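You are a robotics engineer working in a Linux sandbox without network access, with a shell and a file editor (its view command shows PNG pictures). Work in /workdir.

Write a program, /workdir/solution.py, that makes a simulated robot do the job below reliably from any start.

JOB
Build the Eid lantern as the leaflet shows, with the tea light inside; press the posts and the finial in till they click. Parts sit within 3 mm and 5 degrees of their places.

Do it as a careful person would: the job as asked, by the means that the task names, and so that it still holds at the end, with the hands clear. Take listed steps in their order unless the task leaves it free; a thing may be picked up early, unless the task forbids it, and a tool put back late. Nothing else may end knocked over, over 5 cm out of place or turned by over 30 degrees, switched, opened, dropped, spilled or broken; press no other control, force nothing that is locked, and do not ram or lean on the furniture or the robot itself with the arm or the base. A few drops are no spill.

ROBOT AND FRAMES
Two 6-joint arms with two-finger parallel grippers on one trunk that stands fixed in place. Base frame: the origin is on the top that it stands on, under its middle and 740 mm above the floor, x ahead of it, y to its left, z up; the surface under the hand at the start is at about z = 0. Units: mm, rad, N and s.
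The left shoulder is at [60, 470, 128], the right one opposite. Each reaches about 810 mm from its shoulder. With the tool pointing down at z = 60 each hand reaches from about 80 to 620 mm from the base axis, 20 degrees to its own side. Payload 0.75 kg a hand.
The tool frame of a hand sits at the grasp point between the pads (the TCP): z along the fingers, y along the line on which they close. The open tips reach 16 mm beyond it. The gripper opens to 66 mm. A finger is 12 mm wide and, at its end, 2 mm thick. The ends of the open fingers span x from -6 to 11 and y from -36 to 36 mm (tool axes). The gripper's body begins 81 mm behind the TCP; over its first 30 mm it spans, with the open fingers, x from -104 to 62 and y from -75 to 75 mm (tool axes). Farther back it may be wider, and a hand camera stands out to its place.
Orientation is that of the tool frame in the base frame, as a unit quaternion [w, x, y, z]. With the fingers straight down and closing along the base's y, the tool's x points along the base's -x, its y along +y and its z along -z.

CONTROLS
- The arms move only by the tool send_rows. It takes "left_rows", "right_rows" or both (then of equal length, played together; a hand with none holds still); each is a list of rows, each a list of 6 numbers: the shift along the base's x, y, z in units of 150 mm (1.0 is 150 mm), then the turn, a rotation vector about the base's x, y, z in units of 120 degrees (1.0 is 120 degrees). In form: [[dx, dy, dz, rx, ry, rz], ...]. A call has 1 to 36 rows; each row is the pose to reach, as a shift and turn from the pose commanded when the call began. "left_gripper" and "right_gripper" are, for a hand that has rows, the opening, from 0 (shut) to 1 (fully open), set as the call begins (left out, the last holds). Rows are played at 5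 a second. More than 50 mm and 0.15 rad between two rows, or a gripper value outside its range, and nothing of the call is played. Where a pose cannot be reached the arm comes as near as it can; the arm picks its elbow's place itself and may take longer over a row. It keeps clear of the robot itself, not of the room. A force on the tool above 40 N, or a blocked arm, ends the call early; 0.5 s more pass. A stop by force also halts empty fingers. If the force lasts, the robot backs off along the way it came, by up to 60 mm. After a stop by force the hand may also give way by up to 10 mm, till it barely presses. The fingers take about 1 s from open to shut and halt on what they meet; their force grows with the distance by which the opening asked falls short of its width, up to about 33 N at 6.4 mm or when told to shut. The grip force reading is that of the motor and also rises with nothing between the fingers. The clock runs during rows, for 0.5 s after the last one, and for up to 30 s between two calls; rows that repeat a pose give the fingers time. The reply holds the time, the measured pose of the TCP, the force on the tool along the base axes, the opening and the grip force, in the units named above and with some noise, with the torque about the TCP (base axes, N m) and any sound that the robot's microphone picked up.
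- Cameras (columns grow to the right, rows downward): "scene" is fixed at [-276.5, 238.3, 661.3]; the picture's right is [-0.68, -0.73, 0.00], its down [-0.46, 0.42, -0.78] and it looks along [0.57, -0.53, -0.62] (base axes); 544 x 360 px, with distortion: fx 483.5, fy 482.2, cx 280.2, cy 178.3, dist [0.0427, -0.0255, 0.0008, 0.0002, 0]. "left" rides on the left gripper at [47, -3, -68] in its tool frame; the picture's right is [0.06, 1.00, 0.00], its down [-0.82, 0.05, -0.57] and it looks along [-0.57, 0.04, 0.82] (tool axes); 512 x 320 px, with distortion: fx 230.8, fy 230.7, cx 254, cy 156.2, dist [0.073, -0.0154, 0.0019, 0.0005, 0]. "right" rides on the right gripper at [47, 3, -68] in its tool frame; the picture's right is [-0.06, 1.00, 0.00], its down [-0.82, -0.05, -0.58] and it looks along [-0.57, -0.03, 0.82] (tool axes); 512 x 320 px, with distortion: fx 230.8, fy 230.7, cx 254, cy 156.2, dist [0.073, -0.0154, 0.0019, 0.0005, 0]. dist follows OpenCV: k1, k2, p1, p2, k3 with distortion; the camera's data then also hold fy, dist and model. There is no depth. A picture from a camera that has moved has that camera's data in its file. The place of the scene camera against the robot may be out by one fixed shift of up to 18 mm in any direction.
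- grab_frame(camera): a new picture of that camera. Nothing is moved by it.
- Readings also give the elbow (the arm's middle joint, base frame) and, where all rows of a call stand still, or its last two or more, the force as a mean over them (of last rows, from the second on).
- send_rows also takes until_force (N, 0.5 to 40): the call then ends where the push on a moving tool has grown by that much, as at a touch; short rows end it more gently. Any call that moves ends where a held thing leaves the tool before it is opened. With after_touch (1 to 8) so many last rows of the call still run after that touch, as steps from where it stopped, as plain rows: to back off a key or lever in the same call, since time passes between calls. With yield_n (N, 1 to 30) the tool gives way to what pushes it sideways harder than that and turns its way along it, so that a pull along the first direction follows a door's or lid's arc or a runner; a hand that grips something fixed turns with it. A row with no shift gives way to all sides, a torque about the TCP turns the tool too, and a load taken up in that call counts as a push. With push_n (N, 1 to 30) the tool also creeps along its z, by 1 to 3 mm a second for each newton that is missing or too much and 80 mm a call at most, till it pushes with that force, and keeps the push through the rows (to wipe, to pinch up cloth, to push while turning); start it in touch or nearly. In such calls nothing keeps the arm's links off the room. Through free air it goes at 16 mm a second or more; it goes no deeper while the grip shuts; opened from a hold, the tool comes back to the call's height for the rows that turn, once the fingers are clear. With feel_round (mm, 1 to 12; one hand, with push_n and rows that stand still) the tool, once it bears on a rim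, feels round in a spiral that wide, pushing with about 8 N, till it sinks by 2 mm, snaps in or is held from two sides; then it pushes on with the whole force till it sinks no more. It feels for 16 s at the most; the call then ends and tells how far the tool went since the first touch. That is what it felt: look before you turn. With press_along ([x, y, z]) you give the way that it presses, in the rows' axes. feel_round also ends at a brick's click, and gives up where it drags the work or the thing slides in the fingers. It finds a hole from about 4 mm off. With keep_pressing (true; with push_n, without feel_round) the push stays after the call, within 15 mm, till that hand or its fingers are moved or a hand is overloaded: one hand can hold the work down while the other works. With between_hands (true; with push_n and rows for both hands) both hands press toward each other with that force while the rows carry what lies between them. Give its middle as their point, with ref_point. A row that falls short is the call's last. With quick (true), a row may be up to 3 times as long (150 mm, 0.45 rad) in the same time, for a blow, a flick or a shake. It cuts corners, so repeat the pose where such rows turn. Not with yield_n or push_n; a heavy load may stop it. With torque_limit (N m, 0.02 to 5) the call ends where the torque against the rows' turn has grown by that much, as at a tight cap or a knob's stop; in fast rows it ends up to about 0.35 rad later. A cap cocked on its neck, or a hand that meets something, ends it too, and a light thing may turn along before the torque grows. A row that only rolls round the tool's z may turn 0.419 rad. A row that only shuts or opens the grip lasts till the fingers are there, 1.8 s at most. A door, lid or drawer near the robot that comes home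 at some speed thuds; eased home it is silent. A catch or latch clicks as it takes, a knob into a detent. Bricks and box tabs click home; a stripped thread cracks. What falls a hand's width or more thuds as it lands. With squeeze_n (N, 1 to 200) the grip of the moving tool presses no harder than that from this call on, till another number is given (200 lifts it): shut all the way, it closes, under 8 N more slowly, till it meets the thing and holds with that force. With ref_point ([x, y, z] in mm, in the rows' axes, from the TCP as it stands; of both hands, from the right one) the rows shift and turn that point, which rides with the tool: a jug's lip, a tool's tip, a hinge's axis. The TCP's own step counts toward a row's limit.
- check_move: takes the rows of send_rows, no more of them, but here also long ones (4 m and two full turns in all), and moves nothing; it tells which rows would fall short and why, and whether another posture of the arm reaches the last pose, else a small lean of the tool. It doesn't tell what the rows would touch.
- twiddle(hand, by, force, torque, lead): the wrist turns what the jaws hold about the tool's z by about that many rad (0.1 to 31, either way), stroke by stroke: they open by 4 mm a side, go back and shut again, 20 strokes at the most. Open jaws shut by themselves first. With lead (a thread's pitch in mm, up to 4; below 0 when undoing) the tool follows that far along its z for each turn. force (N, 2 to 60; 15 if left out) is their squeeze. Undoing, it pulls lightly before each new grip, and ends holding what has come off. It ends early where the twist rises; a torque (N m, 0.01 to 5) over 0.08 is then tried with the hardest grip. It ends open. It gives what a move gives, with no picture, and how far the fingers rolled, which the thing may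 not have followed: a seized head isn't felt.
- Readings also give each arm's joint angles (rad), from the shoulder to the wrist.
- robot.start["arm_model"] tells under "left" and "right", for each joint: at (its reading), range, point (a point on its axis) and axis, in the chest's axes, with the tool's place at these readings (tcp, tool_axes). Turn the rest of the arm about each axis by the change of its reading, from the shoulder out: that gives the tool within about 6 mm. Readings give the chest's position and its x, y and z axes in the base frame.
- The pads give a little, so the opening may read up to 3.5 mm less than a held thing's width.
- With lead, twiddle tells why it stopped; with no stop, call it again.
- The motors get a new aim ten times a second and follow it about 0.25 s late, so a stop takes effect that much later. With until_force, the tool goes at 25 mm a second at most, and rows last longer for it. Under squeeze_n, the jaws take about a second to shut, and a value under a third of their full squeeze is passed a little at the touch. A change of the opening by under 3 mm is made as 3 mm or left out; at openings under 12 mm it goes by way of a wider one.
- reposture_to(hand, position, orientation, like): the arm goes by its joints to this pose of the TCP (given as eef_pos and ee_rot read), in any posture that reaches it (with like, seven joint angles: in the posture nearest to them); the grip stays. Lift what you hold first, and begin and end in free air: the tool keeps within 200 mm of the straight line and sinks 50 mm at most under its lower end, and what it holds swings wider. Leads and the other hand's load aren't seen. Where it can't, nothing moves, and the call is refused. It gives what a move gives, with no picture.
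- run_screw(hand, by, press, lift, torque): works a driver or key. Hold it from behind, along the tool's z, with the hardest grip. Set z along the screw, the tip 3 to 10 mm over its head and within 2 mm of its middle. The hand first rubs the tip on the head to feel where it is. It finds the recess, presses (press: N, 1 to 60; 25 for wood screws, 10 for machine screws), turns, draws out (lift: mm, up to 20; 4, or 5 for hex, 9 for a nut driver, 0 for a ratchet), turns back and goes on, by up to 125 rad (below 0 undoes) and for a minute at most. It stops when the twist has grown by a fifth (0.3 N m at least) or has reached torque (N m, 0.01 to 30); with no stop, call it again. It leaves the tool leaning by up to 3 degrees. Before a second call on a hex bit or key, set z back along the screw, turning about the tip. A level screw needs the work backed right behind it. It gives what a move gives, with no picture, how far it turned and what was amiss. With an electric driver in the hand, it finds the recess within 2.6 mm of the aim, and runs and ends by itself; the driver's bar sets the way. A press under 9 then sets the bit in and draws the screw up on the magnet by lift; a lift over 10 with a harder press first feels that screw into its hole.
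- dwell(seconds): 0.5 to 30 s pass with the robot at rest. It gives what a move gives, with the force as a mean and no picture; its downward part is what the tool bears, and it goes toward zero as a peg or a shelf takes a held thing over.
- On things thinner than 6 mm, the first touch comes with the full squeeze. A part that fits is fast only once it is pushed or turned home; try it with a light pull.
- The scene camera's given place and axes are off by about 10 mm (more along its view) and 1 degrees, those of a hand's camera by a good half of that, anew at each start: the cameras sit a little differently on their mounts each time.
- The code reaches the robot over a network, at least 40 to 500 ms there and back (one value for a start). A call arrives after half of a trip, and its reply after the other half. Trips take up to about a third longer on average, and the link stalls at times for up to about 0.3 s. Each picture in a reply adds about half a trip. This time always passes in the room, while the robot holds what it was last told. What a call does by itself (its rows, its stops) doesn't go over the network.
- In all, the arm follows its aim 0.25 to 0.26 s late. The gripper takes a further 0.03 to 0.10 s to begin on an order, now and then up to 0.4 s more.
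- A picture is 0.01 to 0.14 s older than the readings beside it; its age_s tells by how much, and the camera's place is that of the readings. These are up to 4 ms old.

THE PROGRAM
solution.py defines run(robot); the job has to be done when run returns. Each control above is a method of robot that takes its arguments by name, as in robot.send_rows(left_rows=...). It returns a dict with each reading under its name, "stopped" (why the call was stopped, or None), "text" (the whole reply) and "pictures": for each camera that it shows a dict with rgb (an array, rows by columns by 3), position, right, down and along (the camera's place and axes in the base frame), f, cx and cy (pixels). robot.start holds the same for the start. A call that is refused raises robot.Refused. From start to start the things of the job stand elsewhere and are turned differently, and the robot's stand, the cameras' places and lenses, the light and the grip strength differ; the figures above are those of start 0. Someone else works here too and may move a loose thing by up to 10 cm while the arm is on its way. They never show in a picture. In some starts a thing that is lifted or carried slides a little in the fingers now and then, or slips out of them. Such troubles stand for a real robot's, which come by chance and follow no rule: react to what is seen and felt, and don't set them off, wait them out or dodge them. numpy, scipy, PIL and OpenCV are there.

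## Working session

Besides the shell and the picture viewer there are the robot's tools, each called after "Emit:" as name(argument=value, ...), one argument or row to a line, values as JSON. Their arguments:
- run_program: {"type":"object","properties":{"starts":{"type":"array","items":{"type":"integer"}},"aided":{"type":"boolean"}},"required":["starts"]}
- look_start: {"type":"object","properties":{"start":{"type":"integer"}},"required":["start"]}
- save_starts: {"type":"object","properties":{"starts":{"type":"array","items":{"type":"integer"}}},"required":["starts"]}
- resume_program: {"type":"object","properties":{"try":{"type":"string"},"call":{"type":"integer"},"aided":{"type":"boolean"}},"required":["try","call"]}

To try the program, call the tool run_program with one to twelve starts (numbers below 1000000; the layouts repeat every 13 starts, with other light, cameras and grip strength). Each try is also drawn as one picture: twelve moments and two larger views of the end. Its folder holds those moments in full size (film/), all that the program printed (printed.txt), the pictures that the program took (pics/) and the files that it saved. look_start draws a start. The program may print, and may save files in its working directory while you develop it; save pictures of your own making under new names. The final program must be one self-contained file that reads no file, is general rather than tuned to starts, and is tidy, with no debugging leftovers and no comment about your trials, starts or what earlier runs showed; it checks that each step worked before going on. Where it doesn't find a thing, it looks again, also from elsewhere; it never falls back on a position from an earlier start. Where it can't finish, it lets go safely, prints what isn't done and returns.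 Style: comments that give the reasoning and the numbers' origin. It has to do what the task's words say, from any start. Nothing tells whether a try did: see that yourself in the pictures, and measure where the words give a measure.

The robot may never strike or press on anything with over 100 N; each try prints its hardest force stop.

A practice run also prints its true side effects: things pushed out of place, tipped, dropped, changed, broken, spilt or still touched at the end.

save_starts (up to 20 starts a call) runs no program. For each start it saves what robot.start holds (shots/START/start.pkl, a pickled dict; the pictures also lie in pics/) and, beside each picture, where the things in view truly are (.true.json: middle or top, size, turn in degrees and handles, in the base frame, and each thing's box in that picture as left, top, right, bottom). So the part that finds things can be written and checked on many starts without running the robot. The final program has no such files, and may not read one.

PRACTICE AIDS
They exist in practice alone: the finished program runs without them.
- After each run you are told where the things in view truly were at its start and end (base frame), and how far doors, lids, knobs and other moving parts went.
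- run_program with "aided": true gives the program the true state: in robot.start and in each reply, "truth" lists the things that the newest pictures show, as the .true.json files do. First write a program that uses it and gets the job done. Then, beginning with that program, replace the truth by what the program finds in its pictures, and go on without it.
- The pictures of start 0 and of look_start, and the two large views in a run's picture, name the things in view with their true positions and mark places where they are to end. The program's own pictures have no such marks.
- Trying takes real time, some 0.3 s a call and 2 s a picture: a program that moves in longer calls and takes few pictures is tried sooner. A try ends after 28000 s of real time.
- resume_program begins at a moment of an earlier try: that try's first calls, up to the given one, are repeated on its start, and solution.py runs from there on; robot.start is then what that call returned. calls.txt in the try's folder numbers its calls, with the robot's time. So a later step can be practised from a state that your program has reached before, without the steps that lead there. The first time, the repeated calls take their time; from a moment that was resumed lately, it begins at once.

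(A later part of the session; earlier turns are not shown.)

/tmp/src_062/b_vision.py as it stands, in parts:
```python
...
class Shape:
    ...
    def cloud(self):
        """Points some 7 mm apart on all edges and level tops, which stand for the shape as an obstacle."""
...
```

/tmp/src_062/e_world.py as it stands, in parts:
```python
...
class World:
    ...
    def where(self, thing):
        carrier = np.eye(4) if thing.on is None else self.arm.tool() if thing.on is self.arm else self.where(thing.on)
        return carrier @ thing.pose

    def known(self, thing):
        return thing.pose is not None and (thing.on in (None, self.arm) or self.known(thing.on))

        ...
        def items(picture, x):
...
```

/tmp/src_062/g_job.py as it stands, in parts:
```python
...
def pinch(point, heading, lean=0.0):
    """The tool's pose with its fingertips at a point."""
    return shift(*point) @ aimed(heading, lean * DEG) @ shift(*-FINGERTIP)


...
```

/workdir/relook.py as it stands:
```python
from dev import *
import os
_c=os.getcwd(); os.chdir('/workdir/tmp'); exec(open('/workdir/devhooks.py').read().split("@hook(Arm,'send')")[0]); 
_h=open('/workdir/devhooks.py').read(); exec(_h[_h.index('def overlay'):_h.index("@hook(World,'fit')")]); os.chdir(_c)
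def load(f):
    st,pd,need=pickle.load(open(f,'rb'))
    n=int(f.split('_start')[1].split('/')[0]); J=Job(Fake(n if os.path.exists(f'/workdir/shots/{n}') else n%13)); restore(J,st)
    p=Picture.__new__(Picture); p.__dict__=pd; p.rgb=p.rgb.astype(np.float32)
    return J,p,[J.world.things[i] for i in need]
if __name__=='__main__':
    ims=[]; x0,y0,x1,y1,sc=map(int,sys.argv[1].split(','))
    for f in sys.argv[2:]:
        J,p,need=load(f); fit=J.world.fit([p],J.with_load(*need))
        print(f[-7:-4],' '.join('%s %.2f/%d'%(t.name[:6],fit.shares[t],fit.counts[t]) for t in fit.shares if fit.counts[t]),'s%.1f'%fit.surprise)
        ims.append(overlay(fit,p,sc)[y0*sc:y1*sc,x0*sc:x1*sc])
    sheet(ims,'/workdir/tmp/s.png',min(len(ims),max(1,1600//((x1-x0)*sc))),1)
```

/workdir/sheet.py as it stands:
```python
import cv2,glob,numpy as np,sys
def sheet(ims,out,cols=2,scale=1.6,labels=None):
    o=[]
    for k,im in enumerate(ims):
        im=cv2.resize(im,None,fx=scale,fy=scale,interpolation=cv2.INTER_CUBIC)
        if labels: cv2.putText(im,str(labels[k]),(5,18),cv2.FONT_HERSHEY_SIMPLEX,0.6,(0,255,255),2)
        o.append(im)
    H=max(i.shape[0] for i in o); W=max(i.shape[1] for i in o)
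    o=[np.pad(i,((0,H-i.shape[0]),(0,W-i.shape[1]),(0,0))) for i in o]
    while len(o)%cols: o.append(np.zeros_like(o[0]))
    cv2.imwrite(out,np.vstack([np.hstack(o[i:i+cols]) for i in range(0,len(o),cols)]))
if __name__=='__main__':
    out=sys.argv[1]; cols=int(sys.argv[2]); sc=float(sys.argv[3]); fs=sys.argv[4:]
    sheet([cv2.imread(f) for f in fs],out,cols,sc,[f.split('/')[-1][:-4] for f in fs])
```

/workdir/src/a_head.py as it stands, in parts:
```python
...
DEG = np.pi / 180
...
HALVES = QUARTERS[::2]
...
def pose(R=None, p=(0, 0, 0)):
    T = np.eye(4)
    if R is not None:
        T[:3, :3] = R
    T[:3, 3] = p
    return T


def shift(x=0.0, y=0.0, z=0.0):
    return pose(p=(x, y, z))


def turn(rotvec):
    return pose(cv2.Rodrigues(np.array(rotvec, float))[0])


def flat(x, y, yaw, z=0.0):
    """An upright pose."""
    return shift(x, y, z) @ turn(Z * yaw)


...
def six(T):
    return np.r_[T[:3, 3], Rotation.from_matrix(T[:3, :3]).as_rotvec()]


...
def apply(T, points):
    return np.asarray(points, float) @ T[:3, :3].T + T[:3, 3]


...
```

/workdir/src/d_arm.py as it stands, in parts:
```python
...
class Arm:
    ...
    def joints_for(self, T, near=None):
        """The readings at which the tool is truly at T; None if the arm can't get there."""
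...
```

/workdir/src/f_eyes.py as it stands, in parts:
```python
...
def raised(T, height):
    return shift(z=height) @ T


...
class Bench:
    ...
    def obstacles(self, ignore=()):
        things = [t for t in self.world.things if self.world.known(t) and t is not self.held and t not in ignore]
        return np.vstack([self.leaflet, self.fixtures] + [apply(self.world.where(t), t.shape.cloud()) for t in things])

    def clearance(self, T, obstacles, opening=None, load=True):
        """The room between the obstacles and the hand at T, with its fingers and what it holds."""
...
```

```bash
cd /workdir && cat dev.py | head -30; cat > t_rim.py <<'E'
from relook import *
J,p,need=load('/workdir/runs/068_start43/look_035.pkl')
J.body=J.fixtures[:len(J.body)]
T=J.world.where(J.finial); print(T.round(2), six(J.board.pose))
J.arm.balks=lambda *a:False
def poses(T,at,leans,rolls):
    x,y,z=apply(T,(0,0,at)); along=flat(x,y,np.arctan2(T[1,2],T[0,2]),z)
    return [((w,l,r),along@turn(X*r*DEG)@pinch((0,0,0),w,l)@shift(z=6.5)) for w in HALVES for l in leans for r in rolls]
obs=J.obstacles([J.finial]); obs=obs[obs[:,2]>1]
oth=np.vstack([apply(J.world.where(t),t.shape.cloud()) for t in J.world.things if J.world.known(t) and t is not J.finial]); oth=oth[oth[:,2]>1]
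for at,op in((12,27),(28,32)):
    print('at',at)
    for key,P in poses(T,at,range(-39,40,13),range(-28,29,14)):
        q=J.arm.joints_for(P)
        if q is None or J.arm.joints_for(raised(P,25)) is None: continue
        c=min(J.clearance(raised(P,h),oth,op,False) for h in (0,20,40,60)); b=min(J.clearance(raised(P,h),J.body,op,False) for h in (0,20,40,60))
        if c>-2 and b>-2: print(np.round(key,1),'things %.1f body %.1f'%(c,b),q.round(2))
E
python3 t_rim.py
```

```text
import glob, pickle, sys, json
for f in sorted(glob.glob('/workdir/src/*.py')):
    exec(compile(open(f).read(), f, 'exec'))
np.set_printoptions(precision=2, suppress=True, linewidth=200)
from sheet import sheet
def qmat(q): return Rotation.from_quat([q[1],q[2],q[3],q[0]]).as_matrix()
def draw(fit, pic, scale=3, crop=None, gamma=0.75):
    im=(255*np.clip(pic.rgb/255,0,1)**gamma).astype(np.uint8)[:,:,::-1]
    im=cv2.resize(im,None,fx=scale,fy=scale,interpolation=cv2.INTER_CUBIC)
    for i,m in fit.marks.items():
        if m.picture is not pic or not len(m.points): continue
        T=fit.items[i][2]
        g,w=m.choose(T,1.5); uv=pic.project(apply(T,m.points))
        for p,ww in zip(uv,w):
            c=tuple(int(v) for v in ((p+0.5)*scale-0.5)*16)
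            cv2.circle(im,c,16,(0,255,0) if ww>0.15 else (0,0,255),-1,cv2.LINE_AA,4)
    if crop is not None:
        x0,y0,x1,y1=[int(c*scale) for c in crop]; im=im[y0:y1,x0:x1]
    return im
def resid(fit):
    out=[]
    for i,m in fit.marks.items():
        T=fit.items[i][2]; g,w=m.choose(T,1.5); r=g; k=w>0.15
        out.append(r[k])
    r=np.concatenate(out); return float(np.sqrt(np.mean(r**2))) if len(r) else 0
class Fake:
    def __init__(s,n): s.start=pickle.load(open(f'/workdir/shots/{n}/start.pkl','rb'))
def survey_data(n):
    f=sorted(glob.glob(f'/workdir/runs/01[23]_start{n}/out.pkl'))[-1]
    return pickle.load(open(f,'rb'))
[[   0.79    0.02    0.61  189.31]
 [   0.61   -0.04   -0.79 -475.63]
 [   0.01    1.     -0.04    3.72]
 [   0.      0.      0.      1.  ]] [ 321.14 -407.97   -0.     -0.      0.     -1.58]
at 12
[  0. -26.   0.] things -1.5 body 8.4 [-0.44 -0.05  2.57  0.27  1.03  0.31]
[  0. -26.  14.] things -1.7 body 4.0 [-0.64 -0.07  2.63  0.44  1.01 -0.07]
at 28
[  0. -26.   0.] things -0.1 body 13.8 [-0.48 -0.01  2.52  0.25  1.05  0.29]
[  0. -26.  14.] things 0.9 body 10.1 [-0.66 -0.03  2.58  0.42  1.02 -0.08]
[  0. -13. -14.] things -1.7 body 9.9 [-0.19 -0.08  2.55  0.01  1.    0.78]
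[  0. -13.   0.] things -1.2 body 0.7 [-0.38 -0.19  2.64  0.19  0.89  0.43]
[  3.1  26.  -14. ] things -1.1 body 2.5 [-0.27  0.03  2.47  0.13  1.13 -2.51]
```

```bash
cd /workdir && cat > t_rim.py <<'E'
from relook import *
J,p,need=load('/workdir/runs/068_start43/look_035.pkl')
J.finial.pose[2,3]=9.4
T=J.world.where(J.finial); print(T.round(2), six(J.board.pose), J.arm.limits)
J.arm.balks=lambda *a:False
def poses(T,at,leans,rolls):
    x,y,z=apply(T,(0,0,at)); along=flat(x,y,np.arctan2(T[1,2],T[0,2]),z)
    return [((w,l,r),along@turn(X*r*DEG)@pinch((0,0,0),w,l)@shift(z=6.5)) for w in HALVES for l in leans for r in rolls]
cl={t.name:apply(J.world.where(t),t.shape.cloud()) for t in (J.board,J.roof,J.tea_light)}
cl['wall']=J.fixtures[len(J.body):]; cl['body']=J.body
for at,op in((12,27),(28,32)):
    print('at',at)
    for key,P in poses(T,at,range(-52,53,13),range(-28,29,14)):
        if (key[0]==0)!=(key[1]<0): continue
        q=J.arm.joints_for(P)
        if q is None or J.arm.joints_for(raised(P,25)) is None: print(np.round(key,1),'no ik'); continue
        c={n:min(J.clearance(raised(P,h),o[o[:,2]>1],op,False) for h in (0,20,40,60)) for n,o in cl.items()}
        print(np.round(key,1),' '.join('%s %.1f'%kv for kv in c.items()),q.round(2))
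E
python3 t_rim.py
```

```text
[[   0.79    0.02    0.61  189.31]
 [   0.61   -0.04   -0.79 -475.63]
 [   0.01    1.     -0.04    9.4 ]
 [   0.      0.      0.      1.  ]] [ 321.14 -407.97   -0.     -0.      0.     -1.58] [[-2.97  2.97]
 [-1.74  1.14]
 [ 0.5   3.03]
 [-2.97  2.97]
 [-1.75  2.12]
 [-2.97  2.97]]
at 12
[  0. -52. -28.] board -99.0 roof -99.0 tea light -99.0 wall -99.0 body -99.0 [-0.38  0.38  2.28  0.19  1.46  0.68]
[  0. -52. -14.] board -99.0 roof -99.0 tea light -99.0 wall -99.0 body -99.0 [-0.46  0.33  2.33  0.25  1.4   0.43]
[  0. -52.   0.] board -99.0 roof -99.0 tea light -99.0 wall -99.0 body -99.0 [-0.56  0.29  2.37  0.32  1.36  0.16]
[  0. -52.  14.] board -99.0 roof -99.0 tea light -99.0 wall -99.0 body -99.0 [-0.66  0.29  2.4   0.4   1.34 -0.12]
[  0. -52.  28.] board -99.0 roof -99.0 tea light -99.0 wall -99.0 body -99.0 [-0.76  0.33  2.42  0.47  1.34 -0.4 ]
[  0. -39. -28.] board -99.0 roof -99.0 tea light -99.0 wall -99.0 body -99.0 [-0.28  0.25  2.34  0.12  1.36  0.76]
[  0. -39. -14.] board -99.0 roof -99.0 tea light -99.0 wall -99.0 body -99.0 [-0.38  0.16  2.41  0.2   1.27  0.51]
[  0. -39.   0.] board -99.0 roof -99.0 tea light -99.0 wall -99.0 body -99.0 [-0.51  0.11  2.47  0.3   1.21  0.22]
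[  0. -39.  14.] board -99.0 roof -99.0 tea light -99.0 wall -99.0 body -99.0 [-0.66  0.1   2.51  0.41  1.18 -0.1 ]
[  0. -39.  28.] board -99.0 roof -99.0 tea light -99.0 wall -99.0 body -99.0 [-0.81  0.15  2.54  0.52  1.2  -0.42]
[  0. -26. -28.] board -99.0 roof -99.0 tea light -99.0 wall -99.0 body -99.0 [-0.15  0.13  2.41  0.04  1.25  0.88]
[  0. -26. -14.] board -1.5 roof 64.6 tea light -3.9 wall 31.3 body 15.2 [-0.28  0.01  2.49  0.13  1.14  0.63]
[  0. -26.   0.] board -1.8 roof 78.6 tea light 7.7 wall 29.2 body 7.5 [-0.44 -0.07  2.57  0.27  1.06  0.32]
[  0. -26.  14.] board -0.1 roof 99.0 tea light 23.0 wall 21.3 body 1.7 [-0.64 -0.1   2.63  0.43  1.03 -0.06]
[  0. -26.  28.] board -99.0 roof -99.0 tea light -99.0 wall -99.0 body -99.0 [-0.85 -0.04  2.67  0.58  1.06 -0.45]
[  0. -13. -28.] board -3.5 roof 42.0 tea light 6.0 wall 47.9 body 17.8 [-0.    0.02  2.48 -0.07  1.16  1.04]
[  0. -13. -14.] board -1.5 roof 63.4 tea light 12.2 wall 37.3 body 1.3 [-0.14 -0.14  2.58  0.03  1.02  0.82]
[  0. -13.   0.] board -1.4 roof 78.6 tea light 30.9 wall 37.0 body -7.2 [-0.33 -0.26  2.67  0.19  0.92  0.48]
[  0. -13.  14.] board -0.8 roof 98.7 tea light 51.2 wall 28.9 body -14.9 [-0.59 -0.31  2.75  0.43  0.88  0.02]
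[  0. -13.  28.] board 1.7 roof 95.6 tea light 71.8 wall 19.1 body -16.7 [-0.89 -0.25  2.8   0.65  0.93 -0.49]
[  3.1   0.  -28. ] board -4.3 roof 42.4 tea light 44.3 wall 87.8 body -1.7 [ 0.23 -0.06  2.56 -0.19  1.09 -1.85]
[  3.1   0.  -14. ] board -1.6 roof 62.3 tea light 45.8 wall 80.1 body -17.7 [ 0.12 -0.27  2.68 -0.12  0.94 -2.  ]
[3.1 0.  0. ] board -1.1 roof 78.6 tea light 51.0 wall 72.3 body -35.1 [-0.07 -0.46  2.79  0.04  0.8  -2.29]
[ 3.1  0.  14. ] board -0.4 roof 96.8 tea light 60.6 wall 66.3 body -52.7 [-0.39 -0.59  2.89  0.35  0.74 -2.84]
[ 3.1  0.  28. ] board 1.5 roof 91.5 tea light 73.4 wall 50.0 body -57.7 [-0.87 -0.57  2.96  0.72  0.84  2.7 ]
[  3.1  13.  -28. ] board -4.5 roof 42.0 tea light 36.1 wall 78.2 body 3.6 [ 0.05  0.01  2.49 -0.05  1.16 -2.06]
[  3.1  13.  -14. ] board -1.5 roof 63.4 tea light 41.6 wall 71.0 body -13.8 [-0.08 -0.16  2.59  0.05  1.03 -2.28]
[ 3.1 13.   0. ] board -1.3 roof 78.6 tea light 45.5 wall 63.6 body -22.8 [-0.28 -0.3   2.69  0.2   0.93 -2.61]
[ 3.1 13.  14. ] no ik
[ 3.1 13.  28. ] board 1.8 roof 96.4 tea light 55.2 wall 26.5 body -37.1 [-0.87 -0.32  2.83  0.65  0.95  2.69]
[  3.1  26.  -28. ] board -3.3 roof 40.8 tea light 19.9 wall 70.7 body 17.6 [-0.11  0.11  2.42  0.06  1.26 -2.23]
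[  3.1  26.  -14. ] board -1.4 roof 64.6 tea light 32.0 wall 59.1 body -4.1 [-0.23 -0.02  2.51  0.15  1.15 -2.48]
[ 3.1 26.   0. ] board -1.7 roof 78.6 tea light 39.3 wall 36.0 body -13.4 [-0.4  -0.12  2.59  0.28  1.07 -2.79]
[ 3.1 26.  14. ] no ik
[ 3.1 26.  28. ] board 2.2 roof 97.6 tea light 46.3 wall 4.0 body -17.2 [-0.84 -0.1   2.7   0.58  1.08  2.71]
[  3.1  39.  -28. ] board -99.0 roof -99.0 tea light -99.0 wall -99.0 body -99.0 [-0.24  0.23  2.35  0.15  1.36 -2.36]
[  3.1  39.  -14. ] board -99.0 roof -99.0 tea light -99.0 wall -99.0 body -99.0 [-0.35  0.13  2.42  0.23  1.28 -2.6 ]
[ 3.1 39.   0. ] board -99.0 roof -99.0 tea light -99.0 wall -99.0 body -99.0 [-0.48  0.07  2.49  0.32  1.22 -2.9 ]
[ 3.1 39.  14. ] no ik
[ 3.1 39.  28. ] board -99.0 roof -99.0 tea light -99.0 wall -99.0 body -99.0 [-0.81  0.09  2.57  0.52  1.21  2.73]
[  3.1  52.  -28. ] board -99.0 roof -99.0 tea light -99.0 wall -99.0 body -99.0 [-0.35  0.36  2.29  0.22  1.47 -2.44]
[  3.1  52.  -14. ] board -99.0 roof -99.0 tea light -99.0 wall -99.0 body -99.0 [-0.43  0.29  2.34  0.27  1.41 -2.69]
[ 3.1 52.   0. ] board -99.0 roof -99.0 tea light -99.0 wall -99.0 body -99.0 [-0.54  0.25  2.39  0.34  1.37 -2.96]
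[ 3.1 52.  14. ] no ik
[ 3.1 52.  28. ] board -99.0 roof -99.0 tea light -99.0 wall -99.0 body -99.0 [-0.76  0.27  2.45  0.47  1.36  2.75]
at 28
[  0. -52. -28.] board -99.0 roof -99.0 tea light -99.0 wall -99.0 body -99.0 [-0.41  0.41  2.22  0.17  1.49  0.67]
[  0. -52. -14.] board -99.0 roof -99.0 tea light -99.0 wall -99.0 body -99.0 [-0.49  0.36  2.27  0.23  1.43  0.43]
[  0. -52.   0.] board -99.0 roof -99.0 tea light -99.0 wall -99.0 body -99.0 [-0.58  0.32  2.31  0.31  1.38  0.16]
[  0. -52.  14.] board -99.0 roof -99.0 tea light -99.0 wall -99.0 body -99.0 [-0.67  0.32  2.34  0.38  1.36 -0.11]
[  0. -52.  28.] board -99.0 roof -99.0 tea light -99.0 wall -99.0 body -99.0 [-0.77  0.35  2.36  0.46  1.37 -0.39]
[  0. -39. -28.] board -99.0 roof -99.0 tea light -99.0 wall -99.0 body -99.0 [-0.31  0.28  2.29  0.1   1.38  0.75]
[  0. -39. -14.] board -99.0 roof -99.0 tea light -99.0 wall -99.0 body -99.0 [-0.41  0.2   2.36  0.18  1.29  0.5 ]
[  0. -39.   0.] board -99.0 roof -99.0 tea light -99.0 wall -99.0 body -99.0 [-0.54  0.15  2.41  0.29  1.23  0.22]
[  0. -39.  14.] board -99.0 roof -99.0 tea light -99.0 wall -99.0 body -99.0 [-0.68  0.14  2.46  0.4   1.2  -0.1 ]
[  0. -39.  28.] board -99.0 roof -99.0 tea light -99.0 wall -99.0 body -99.0 [-0.82  0.18  2.48  0.51  1.22 -0.41]
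[  0. -26. -28.] board -99.0 roof -99.0 tea light -99.0 wall -99.0 body -99.0 [-0.19  0.16  2.37  0.01  1.27  0.86]
[  0. -26. -14.] board -0.3 roof 68.5 tea light -2.5 wall 28.4 body 21.0 [-0.32  0.04  2.45  0.11  1.15  0.61]
[  0. -26.   0.] board 0.5 roof 79.7 tea light 10.7 wall 22.3 body 18.8 [-0.48 -0.03  2.52  0.25  1.07  0.3 ]
[  0. -26.  14.] board 1.6 roof 97.6 tea light 29.4 wall 5.9 body 7.8 [-0.66 -0.05  2.58  0.42  1.04 -0.07]
[  0. -26.  28.] board -99.0 roof -99.0 tea light -99.0 wall -99.0 body -99.0 [-0.86 -0.    2.61  0.57  1.07 -0.45]
[  0. -13. -28.] board -2.6 roof 41.1 tea light -0.9 wall 36.7 body 19.8 [-0.05  0.05  2.44 -0.1   1.17  1.01]
[  0. -13. -14.] board -1.2 roof 64.2 tea light 15.1 wall 35.5 body 10.2 [-0.19 -0.1   2.54  0.01  1.02  0.78]
[  0. -13.   0.] board 0.1 roof 79.1 tea light 33.8 wall 24.4 body 0.2 [-0.38 -0.21  2.63  0.18  0.92  0.44]
[  0. -13.  14.] board 1.4 roof 96.3 tea light 54.1 wall 23.6 body -2.1 [-0.62 -0.25  2.7   0.42  0.88 -0.01]
[  0. -13.  28.] board 3.1 roof 92.0 tea light 74.8 wall 10.1 body -7.7 [-0.89 -0.19  2.74  0.66  0.92 -0.49]
[  3.1   0.  -28. ] board -2.9 roof 42.2 tea light 33.4 wall 79.9 body -2.3 [ 0.16 -0.04  2.54 -0.22  1.08 -1.89]
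[  3.1   0.  -14. ] board -2.2 roof 61.6 tea light 38.0 wall 71.7 body -15.0 [ 0.04 -0.23  2.65 -0.14  0.92 -2.06]
[3.1 0.  0. ] board -0.2 roof 78.6 tea light 50.3 wall 65.6 body -34.4 [-0.15 -0.41  2.76  0.04  0.78 -2.37]
[ 3.1  0.  14. ] board 1.1 roof 97.6 tea light 58.0 wall 58.1 body -43.5 [-0.46 -0.51  2.85  0.38  0.71 -2.94]
[ 3.1  0.  28. ] board 3.1 roof 95.4 tea light 72.8 wall 37.5 body -53.4 [-0.87 -0.47  2.91  0.75  0.8   2.65]
[  3.1  13.  -28. ] board -2.4 roof 41.1 tea light 28.2 wall 70.8 body 8.8 [-0.    0.03  2.46 -0.08  1.17 -2.1 ]
[  3.1  13.  -14. ] board -2.1 roof 64.2 tea light 35.6 wall 64.9 body -8.8 [-0.14 -0.13  2.56  0.02  1.03 -2.32]
[ 3.1 13.   0. ] board 0.2 roof 79.1 tea light 39.4 wall 54.9 body -19.9 [-0.33 -0.25  2.65  0.19  0.92 -2.66]
[ 3.1 13.  14. ] no ik
[ 3.1 13.  28. ] board 3.1 roof 92.0 tea light 52.6 wall 12.8 body -29.5 [-0.87 -0.25  2.78  0.65  0.94  2.67]
[  3.1  26.  -28. ] board -1.9 roof 44.7 tea light 10.7 wall 62.0 body 18.2 [-0.15  0.14  2.38  0.04  1.27 -2.26]
[  3.1  26.  -14. ] board -1.6 roof 68.5 tea light 18.9 wall 50.7 body 5.6 [-0.27  0.01  2.47  0.13  1.16 -2.5 ]
[ 3.1 26.   0. ] board 0.5 roof 79.7 tea light 34.3 wall 28.5 body -7.7 [-0.44 -0.08  2.54  0.27  1.08 -2.81]
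[ 3.1 26.  14. ] no ik
[ 3.1 26.  28. ] board 3.7 roof 95.4 tea light 37.9 wall -0.2 body -14.0 [-0.85 -0.06  2.64  0.57  1.08  2.71]
[  3.1  39.  -28. ] board -99.0 roof -99.0 tea light -99.0 wall -99.0 body -99.0 [-0.27  0.25  2.3   0.12  1.38 -2.37]
[  3.1  39.  -14. ] board -99.0 roof -99.0 tea light -99.0 wall -99.0 body -99.0 [-0.38  0.16  2.37  0.2   1.3  -2.62]
[ 3.1 39.   0. ] board -99.0 roof -99.0 tea light -99.0 wall -99.0 body -99.0 [-0.51  0.1   2.44  0.3   1.24 -2.91]
[ 3.1 39.  14. ] no ik
[ 3.1 39.  28. ] board -99.0 roof -99.0 tea light -99.0 wall -99.0 body -99.0 [-0.81  0.13  2.51  0.51  1.23  2.74]
[  3.1  52.  -28. ] board -99.0 roof -99.0 tea light -99.0 wall -99.0 body -99.0 [-0.37  0.38  2.23  0.2   1.5  -2.45]
[  3.1  52.  -14. ] board -99.0 roof -99.0 tea light -99.0 wall -99.0 body -99.0 [-0.46  0.32  2.29  0.25  1.44 -2.7 ]
[ 3.1 52.   0. ] board -99.0 roof -99.0 tea light -99.0 wall -99.0 body -99.0 [-0.56  0.28  2.33  0.32  1.4  -2.96]
[ 3.1 52.  14. ] no ik
[ 3.1 52.  28. ] board -99.0 roof -99.0 tea light -99.0 wall -99.0 body -99.0 [-0.77  0.3   2.39  0.46  1.39  2.75]
```

```bash
cd /workdir && cat > t_rim.py <<'E'
from relook import *
J,p,need=load('/workdir/runs/068_start43/look_035.pkl')
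J.finial.pose[2,3]=9.4
T=J.world.where(J.finial)
J.arm.balks=lambda *a:False
cl={t.name:apply(J.world.where(t),t.shape.cloud()) for t in (J.board,J.roof,J.tea_light)}
cl['wall']=J.fixtures[len(J.body):]; cl['body']=J.body
res=[]
for at,op,dep,yaws in((12,27,6.5,(0,)),(12,27,1,(0,)),(4,27,6.5,(0,)),(4,27,3,(0,)),(28,32,4,(-25,0,25)),(28,32,2,(-25,0,25))):
    x,y,z=apply(T,(0,0,at)); along=flat(x,y,np.arctan2(T[1,2],T[0,2]),z); out=[]
    for dy,w,l,r in itertools.product(yaws,HALVES,(-32,-24,-16,-8,0,8,16,24,32),(-28,-21,-14,-7,0,7,14)):
        P=along@turn(Z*dy*DEG)@turn(X*r*DEG)@pinch((0,0,0),w,l)@shift(z=dep)
        q=J.arm.joints_for(P)
        if q is None or J.arm.joints_for(raised(P,25)) is None: continue
        b=min(J.clearance(raised(P,h),J.body,op,False) for h in (0,20,40,60))
        if b<8: continue
        c={n:min(J.clearance(raised(P,h),o[o[:,2]>1],op,False) for h in (0,20,40,60)) for n,o in cl.items()}
        out.append((min(c.values()),(dy,round(w),l,r),c))
    print('at',at,'dep',dep,len(out))
    for m,k,c in sorted(out,key=lambda o:-o[0])[:7]: print('   ',k,' '.join('%s %.1f'%kv for kv in c.items()))
E
python3 t_rim.py
```

```text
at 12 dep 6.5 10
    (0, 0, -16, -21) board -1.3 roof 49.8 tea light 4.7 wall 39.5 body 12.6
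    (0, 0, -32, 7) board -1.5 roof 88.9 tea light 6.9 wall 17.6 body 9.9
    (0, 0, -32, -7) board -1.8 roof 75.9 tea light -0.0 wall 27.7 body 14.1
    (0, 0, -24, -14) board -1.4 roof 64.2 tea light -1.8 wall 32.1 body 12.8
    (0, 0, -32, 0) board -2.0 roof 78.8 tea light 2.8 wall 23.9 body 14.5
    (0, 3, 24, -28) board -3.2 roof 41.0 tea light 22.9 wall 70.7 body 17.4
    (0, 0, -16, -28) board -3.5 roof 41.7 tea light 1.5 wall 45.8 body 17.8
at 12 dep 1 12
    (0, 0, -32, 7) board 0.6 roof 93.0 tea light 10.4 wall 15.2 body 13.8
    (0, 0, -32, 0) board 0.1 roof 80.0 tea light 4.6 wall 22.2 body 14.5
    (0, 0, -24, -7) board -0.4 roof 75.9 tea light 4.6 wall 29.7 body 8.3
    (0, 0, -32, -7) board -0.6 roof 75.9 tea light -0.0 wall 26.1 body 17.6
    (0, 3, 24, -28) board -1.0 roof 44.2 tea light 25.5 wall 70.3 body 17.9
    (0, 0, -16, -28) board -1.2 roof 40.8 tea light 2.5 wall 47.0 body 17.8
    (0, 3, 32, -21) board -1.3 roof 57.5 tea light 18.3 wall 54.1 body 12.2
at 4 dep 6.5 7
    (0, 0, -32, -7) board -0.8 roof 75.9 tea light 0.0 wall 33.0 body 8.2
    (0, 0, -32, 0) board -0.9 roof 78.6 tea light 2.8 wall 28.1 body 10.4
    (0, 0, -24, -14) board -1.7 roof 63.6 tea light 2.5 wall 39.7 body 9.9
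    (0, 0, -24, -21) board -2.8 roof 50.6 tea light -1.1 wall 40.1 body 14.2
    (0, 0, -8, -28) board -4.5 roof 42.5 tea light 17.9 wall 51.9 body 10.1
    (0, 0, -16, -28) board -4.5 roof 42.2 tea light 4.1 wall 43.9 body 14.6
    (0, 3, 24, -28) board -4.5 roof 41.6 tea light 25.7 wall 76.9 body 12.8
at 4 dep 3 11
    (0, 0, -32, 7) board -0.8 roof 88.5 tea light 6.9 wall 23.1 body 9.4
    (0, 0, -24, -14) board -0.8 roof 64.5 tea light 2.5 wall 38.4 body 9.6
    (0, 0, -32, -7) board -1.2 roof 75.9 tea light 0.0 wall 31.7 body 11.7
    (0, 0, -32, 0) board -1.2 roof 78.6 tea light 2.8 wall 27.0 body 10.4
    (0, 3, 32, -21) board -1.3 roof 54.3 tea light 19.6 wall 61.1 body 9.5
    (0, 0, -24, -21) board -1.5 roof 53.5 tea light -1.1 wall 38.7 body 15.6
    (0, 0, -16, -21) board -1.6 roof 51.4 tea light 11.5 wall 41.2 body 8.3
at 28 dep 4 79
    (-25, 3, 32, -21) board 6.5 roof 68.3 tea light 20.3 wall 22.3 body 26.7
    (-25, 0, -24, -14) board 6.4 roof 70.5 tea light 27.7 wall 27.6 body 15.7
    (-25, 0, -24, -21) board 6.0 roof 59.8 tea light 20.3 wall 30.4 body 26.3
    (-25, 3, 32, -14) board 5.9 roof 81.8 tea light 25.1 wall 17.9 body 15.4
    (-25, 0, -16, -14) board 5.9 roof 61.5 tea light 32.8 wall 31.9 body 10.6
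    (-25, 0, -32, -7) board 5.7 roof 92.6 tea light 30.9 wall 10.5 body 15.0
    (-25, 3, 24, -21) board 5.6 roof 57.4 tea light 20.3 wall 45.6 body 25.0
at 28 dep 2 80
    (-25, 3, 32, -21) board 7.2 roof 70.3 tea light 20.3 wall 21.7 body 27.3
    (-25, 0, -24, -14) board 6.8 roof 72.5 tea light 28.0 wall 26.8 body 16.2
    (-25, 3, 32, -14) board 6.6 roof 83.8 tea light 25.1 wall 16.7 body 15.6
    (-25, 0, -24, -21) board 6.4 roof 60.1 tea light 20.9 wall 31.4 body 26.7
    (-25, 0, -16, -14) board 6.3 roof 62.0 tea light 34.8 wall 31.7 body 12.3
    (-25, 3, 24, -21) board 6.3 roof 59.4 tea light 20.9 wall 43.9 body 25.0
    (-25, 0, -32, -7) board 6.1 roof 94.2 tea light 31.3 wall 10.1 body 14.7
```

```bash
cd /workdir && sed -n 60,140p runs/068_start43/log.txt | cut -c1-170
```

```text
 48   82.3 ask pose [ 164. -439.   11.] NO  row 9, 10, 11 (row 9: the arm would meet the robot's body; short by 13.0 mm and 0.0 rad; no clear pos
 49   82.3 ask pose [ 161. -435.   11.] NO  row 9, 10, 11 (row 9: the arm would meet the robot's body; short by 17.0 mm and 0.0 rad; no clear pos
 50   82.3 ask pose [ 165. -444.   11.] NO  row 9, 10, 11 (row 9: the arm would meet the robot's body; short by 12.0 mm and 0.0 rad; no clear pos
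 51   82.3 ask pose [ 164. -447.   11.] NO  row 9, 10, 11 (row 9: the arm would meet the robot's body; short by 13.0 mm and 0.0 rad; no clear pos
 52   82.3 ask pose [ 175. -442.   11.] NO  row 9, 10, 11 (row 9: the arm would meet the robot's body; short by 8.0 mm and 0.0 rad; another postu
 53   82.3 ask pose [ 174. -439.   11.] NO  row 9, 10, 11 (row 9: the arm would meet the robot's body; short by 4.0 mm and 0.0 rad; another postu
 54   82.3 ask pose [ 175. -444.   11.] NO  row 10, 11 (row 10: the arm would meet the robot's body; short by 22.0 mm and 0.0 rad; another postur
 55   82.3 ask pose [ 174. -447.   11.] NO  row 9, 10, 11 (row 9: the arm would meet the robot's body; short by 4.0 mm and 0.0 rad; another postu
 56   82.3 ask pose [ 174. -515.   11.] NO  row 9, 10, 11 (row 9: the arm would meet the robot's body; short by 5.0 mm and 0.0 rad; another postu
 57   82.3 ask pose [ 175. -510.   11.] NO  row 9, 10, 11 (row 9: the arm would meet the robot's body; short by 9.0 mm and 0.0 rad; no clear post
 58   82.3 ask pose [ 174. -506.   11.] NO  row 9, 10, 11 (row 9: the arm would meet the robot's body; short by 4.0 mm and 0.0 rad; another postu
 59   82.3 ask pose [ 170. -503.   11.] NO  row 9, 10, 11 (row 9: the arm would meet the robot's body; short by 9.0 mm and 0.0 rad; no clear post
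 60   82.3 ask pose [ 182. -512.   11.] yes
 61   82.3 ask route [ 186. -513.   46.] yes
 62   94.7 travel   tool [ 184.6 -512.2   45.1] F [-2.  -0.3 -0.1] o0.0  
 63   look finial 0.54/94 s3.7   -> tool [ 184.3 -511.8   46.5]
 64   96.1 straight tool [ 186.5 -513.7   16.7] F [ 0.2 -0.8  1. ] o0.0  
 65   97.0 inch     tool [ 186.4 -514.    13.3] F [2.6 0.9 5.4] o0.0  
 66   98.0 inch     tool [ 186.4 -514.    13.1] F [ 6.8  1.7 17.8] o0.0  
 67   99.2 relax    tool [ 186.4 -513.9   13.3] F [ 2.3 -1.1  6.5] o0.0  
 68  100.2 straight tool [ 186.2 -514.    14.3] F [ 0.4 -0.8 -1.5] o0.0  
!! MOVED crescent finial [ 173. -474.    8.] -> [ 170. -415.    8.] yaw 13.0 tilt 92
 69  102.5 straight tool [ 169.6 -449.5   15.5] F [ 2.5 -0.4 -0.4] o0.0 out of reach right hand out of reach, approached as far as the arm can: row 9 (row 9: the arm woul
 70  103.7 rise     tool [ 168.6 -448.4   28.2] F [-0.3  0.6 -3. ] o0.0 out of reach right hand out of reach, approached as far as the arm can: row 3 (row 3: the arm woul
 71   !! SEARCH finial
 73  106.8 rise     tool [ 171.8 -448.4   42.3] F [ 2.5  0.6 -6.2] o0.0 out of reach right hand out of reach, approached as far as the arm can: row 3 (row 3: the arm woul
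 75  107.4 ask route [ 220. -330.  290.] yes
!! MOVED lantern roof [ 376. -325.   39.] -> [ 386. -320.   39.] yaw -87.0 tilt 8
!! MOVED lantern parts board [ 325. -405.   10.] -> [ 337. -401.   10.] yaw -88.0 tilt 0
 76  113.6 travel   tool [ 220.4 -330.   281.3] F [-0.1  0.4 -2.7] o66.0  stops so far: 2
   found finial [ 163.58 -403.97    9.24   92.61    0.8    17.36]
   shoved to [ 163.58 -403.97    9.24]
 78  113.6 ask pose [ 163. -414.   14.] NO  row 9, 10, 11 (row 9: the arm would meet the robot's body; short by 32.0 mm and 0.0 rad; no clear pos
 79  113.6 ask pose [ 164. -422.   14.] NO  row 9, 10, 11 (row 9: the arm would meet the robot's body; short by 32.0 mm and 0.0 rad; no clear pos
 80  113.6 ask pose [ 162. -413.   13.] NO  row 9, 10, 11 (row 9: the arm would meet the robot's body; short by 35.0 mm and 0.0 rad; no clear pos
 81  113.6 ask pose [ 164. -420.   15.] NO  row 9, 10, 11 (row 9: the arm would meet the robot's body; short by 34.0 mm and 0.0 rad; no clear pos
 82  113.6 ask pose [ 164. -419.   15.] NO  row 9, 10, 11 (row 9: the arm would meet the robot's body; short by 37.0 mm and 0.0 rad; no clear pos
 83  113.6 ask pose [ 164. -413.   14.] NO  row 9, 10, 11 (row 9: the arm would meet the robot's body; short by 30.0 mm and 0.0 rad; no clear pos
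 84  113.6 ask pose [ 166. -421.   14.] NO  row 9, 10, 11 (row 9: the arm would meet the robot's body; short by 30.0 mm and 0.0 rad; no clear pos
 85  113.6 ask pose [ 163. -412.   13.] NO  row 9, 10, 11 (row 9: the arm would meet the robot's body; short by 33.0 mm and 0.0 rad; no clear pos
 86  113.6 ask pose [ 165. -422.   13.] NO  row 9, 10, 11 (row 9: the arm would meet the robot's body; short by 29.0 mm and 0.0 rad; no clear pos
 87  113.6 ask pose [ 166. -420.   15.] NO  row 9, 10, 11 (row 9: the arm would meet the robot's body; short by 33.0 mm and 0.0 rad; no clear pos
 88  113.6 ask pose [ 165. -415.   15.] NO  row 9, 10, 11 (row 9: the arm would meet the robot's body; short by 29.0 mm and 0.0 rad; no clear pos
 89  113.6 ask pose [ 166. -418.   15.] NO  row 9, 10, 11 (row 9: the arm would meet the robot's body; short by 35.0 mm and 0.0 rad; no clear pos
 90  113.6 ask pose [ 166. -412.   14.] NO  row 9, 10, 11 (row 9: the arm would meet the robot's body; short by 28.0 mm and 0.0 rad; no clear pos
 91  113.6 ask pose [ 168. -420.   14.] NO  row 9, 10, 11 (row 9: the arm would meet the robot's body; short by 28.0 mm and 0.0 rad; no clear pos
 92  113.6 ask pose [ 166. -411.   13.] NO  row 9, 10, 11 (row 9: the arm would meet the robot's body; short by 31.0 mm and 0.0 rad; no clear pos
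 93  113.6 ask pose [ 168. -421.   13.] NO  row 9, 10, 11 (row 9: the arm would meet the robot's body; short by 27.0 mm and 0.0 rad; no clear pos
 94  113.6 ask pose [ 168. -418.   15.] NO  row 9, 10, 11 (row 9: the arm would meet the robot's body; short by 30.0 mm and 0.0 rad; no clear pos
 95  113.6 ask pose [ 167. -413.   15.] NO  row 9, 10, 11 (row 9: the arm would meet the robot's body; short by 26.0 mm and 0.0 rad; no clear pos
 96  113.6 ask pose [ 168. -417.   15.] NO  row 9, 10, 11 (row 9: the arm would meet the robot's body; short by 32.0 mm and 0.0 rad; no clear pos
 97  113.6 ask pose [ 168. -415.   15.] NO  row 9, 10, 11 (row 9: the arm would meet the robot's body; short by 26.0 mm and 0.0 rad; no clear pos
   !! Trouble the hand finds no way to take the finial
 98  119.0 rise     tool [ 221.  -329.8  353. ] F [-1.  -1.6 -2.4] o66.0  stops so far: 2
```

```bash
cd /workdir && cat ev.sh; cat ed.py; sed -n 1,202p src/e_world.py | head -130
```

```text
#!/bin/bash
# events and attempts per step of a run
for d in runs/$1_start*; do
 echo -n "${d#runs/}: "; awk '/== checkpoint/{if($3!="survey"&&$3>="02")printf "%d",n; n=0} /look/&&prev~/inch|push/{n++} !/!!/{prev=$0}' $d/log.txt; echo " $(cat $d/printed.txt | head -3 | cut -c1-200)"
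 grep -h "!!\|MISSING\|pop\|thud" $d/log.txt | sed -e 's/  */ /g' -e 's/look .*MISSING/MISSING/' -e 's/grip.*//' | cut -c1-${2:-120} | sed 's/^/      /'
done
def edit(p,*pairs):
    p='/workdir/'+p; s=open(p).read()
    for a,b in pairs:
        assert s.count(a)==1,(p,s.count(a),a)
        s=s.replace(a,b)
    open(p,'w').write(s)


# ---------------------------------------------------------------- where things are

class Thing:
    """A shape with its pose on what carries it: the table (None), another thing, or the arm."""

    def __init__(self, name, shape, slot):
        self.name, self.shape, self.slot = name, shape, slot
        self.pose, self.on = None, None

    def root(self):
        return self.on.root() if isinstance(self.on, Thing) else self


class World:
    """The things' poses and the arm's errors, with one covariance for all (an extended Kalman filter).

    Every picture so improves both, and most of all the place of a held part against its target."""

    def __init__(self, arm):
        self.arm, self.things = arm, []
        self.cov = np.diag(arm.ERROR_SPREAD ** 2)
        self.last_q = arm.q

    def add(self, name, shape):
        thing = Thing(name, shape, len(self.cov) + np.arange(6))
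        self.cov = np.pad(self.cov, (0, 6))
        self.things.append(thing)
        return thing

    def put(self, thing, T, spread, on=None):
        """Start afresh with a thing."""
        thing.pose, thing.on = T, on
        self.cov[thing.slot] = 0
        self.cov[:, thing.slot] = 0
        self.doubt(thing, spread)

    def doubt(self, thing, spread):
        """Let a thing have shifted and turned by so much: a held one in the tool's frame, any other in
        its own. If that lies on its side, its y is taken to be up, however it has rolled."""
        effect, axes = np.eye(6), thing.pose[:3, :3]
        if thing.on is self.arm:
            effect[:3, 3:] = np.cross(np.eye(3), thing.pose[:3, 3]).T
        else:
            lying = np.array([np.cross(Z, axes[:, 2]), Z, axes[:, 2]]).T
            effect[:3, :3] = effect[3:, 3:] = axes if abs(axes[2, 2]) > 0.5 else lying
        self.cov[np.ix_(thing.slot, thing.slot)] += effect * np.square(spread) @ effect.T

    def where(self, thing):
        carrier = np.eye(4) if thing.on is None else self.arm.tool() if thing.on is self.arm else self.where(thing.on)
        return carrier @ thing.pose

    def known(self, thing):
        return thing.pose is not None and (thing.on in (None, self.arm) or self.known(thing.on))

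    def fit(self, pictures, wanted, reach=20.0):
        """Fit the wanted things to some pictures, changing nothing yet."""
        arm = self.arm
        free = list(dict.fromkeys(list(wanted) + [t.root() for t in wanted]))
        shown = list(wanted) + [t for t in self.things if self.known(t) and t not in wanted]
        slots = np.concatenate([np.arange(len(arm.errors))] + [t.slot for t in free])
        part = {t: slice(len(arm.errors) + 6 * k, len(arm.errors) + 6 * k + 6) for k, t in enumerate(free)}
        fingers = {picture: fingers_in(picture, arm.mount, picture.opening) for picture in pictures}

        def items(picture, x):
            to_camera = {arm: inv(arm.mount), None: inv(arm.camera(picture, arm.errors + x[:len(arm.errors)]))}

            def place(t):
                if t not in to_camera:
                    to_camera[t] = place(t.on) @ (moved(t.pose, x[part[t]]) if t in part else t.pose)
                return to_camera[t]
            return [(picture, t.shape, place(t), t in wanted) for t in shown] + fingers[picture]

        # What the error model leaves out grows with the way that the joints have come since the last fit.
        cov = self.cov.copy()
        way = np.linalg.norm(pictures[-1].q - self.last_q)
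        seat = np.arange(len(arm.errors) - 6, len(arm.errors))
        cov[seat, seat] += np.repeat([0.4, 0.08 * DEG], 3) ** 2 * min(way + 0.02, 1.5)
        fit = Fit(lambda x: [item for p in pictures for item in items(p, x)], cov[np.ix_(slots, slots)], reach=reach)
        fit.picture, fit.slots, fit.before = pictures[-1], slots, cov
        counts, found, quality = (np.reshape(list(figure.values()), (len(pictures), -1))
                                  for figure in (fit.count, fit.found, fit.quality))
        weights = counts / np.maximum(counts.sum(0), 1)
        fit.counts, fit.shares, fit.merits = (dict(zip(wanted, figure.sum(0)))
                                              for figure in (counts, found * weights, quality * weights))
        fit.poses = {t: moved(t.pose, fit.x[part[t]]) for t in wanted}
        fit.shows = lambda t: fit.counts[t] >= 12 and fit.shares[t] > t.shape.least_share
        return fit

    def keep(self, fit):
        """Take a fit over. What was not in it follows as far as its errors go together with those that were."""
        inner = fit.before[np.ix_(fit.slots, fit.slots)]
        gain = np.linalg.solve(inner, fit.before[fit.slots]).T
        change = gain @ fit.x
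        cov = fit.before - gain @ (inner - fit.cov) @ gain.T
        self.cov, self.last_q = (cov + cov.T) / 2, fit.picture.q
        self.arm.errors = self.arm.errors + change[:len(self.arm.errors)]
        for thing in self.things:
            if thing.pose is not None:
                thing.pose = moved(thing.pose, change[thing.slot])


class Plan:
    """The table from above, put together from pictures: colour maps at any height on a 2.5 mm grid.
    What lies behind the fingers, or behind the `hiding` things, is left out."""

    CELL = 2.5

    def __init__(self, world, pictures, low, high, hiding=()):
        arm = world.arm
        self.xy = np.stack(np.meshgrid(*[np.arange(a, b, self.CELL) for a, b in zip(low, high)]), -1)
        self.views, self._maps = [], {}
        for picture in pictures:
            free = np.ones(picture.rgb.shape[:2], np.float32)
            to_camera = inv(arm.camera(picture))
            in_view = [(t.shape, inv(arm.mount) @ t.pose if t.on is arm else to_camera @ world.where(t))
                       for t in hiding]
            for shape, T in in_view + [item[1:3] for item in fingers_in(picture, arm.mount, picture.opening)]:
                for _, corners in shape.solids:
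                    ends = apply(T, corners)
                    lines = np.vstack([np.linspace(a, ends, 12).reshape(-1, 3) for a in ends])
                    outline = picture.project(lines[lines[:, 2] > 6]).clip(-2000, 2000)
                    if len(outline):
                        cv2.fillConvexPoly(free, cv2.convexHull(outline.astype(np.int32)), 0)
            self.views.append((picture, to_camera, cv2.erode(free, np.ones((7, 7)))))

    def colour(self, colour, z):
        """The mean likeness to a colour at height z, and where any picture shows that level."""
        if (colour, z) not in self._maps:
```

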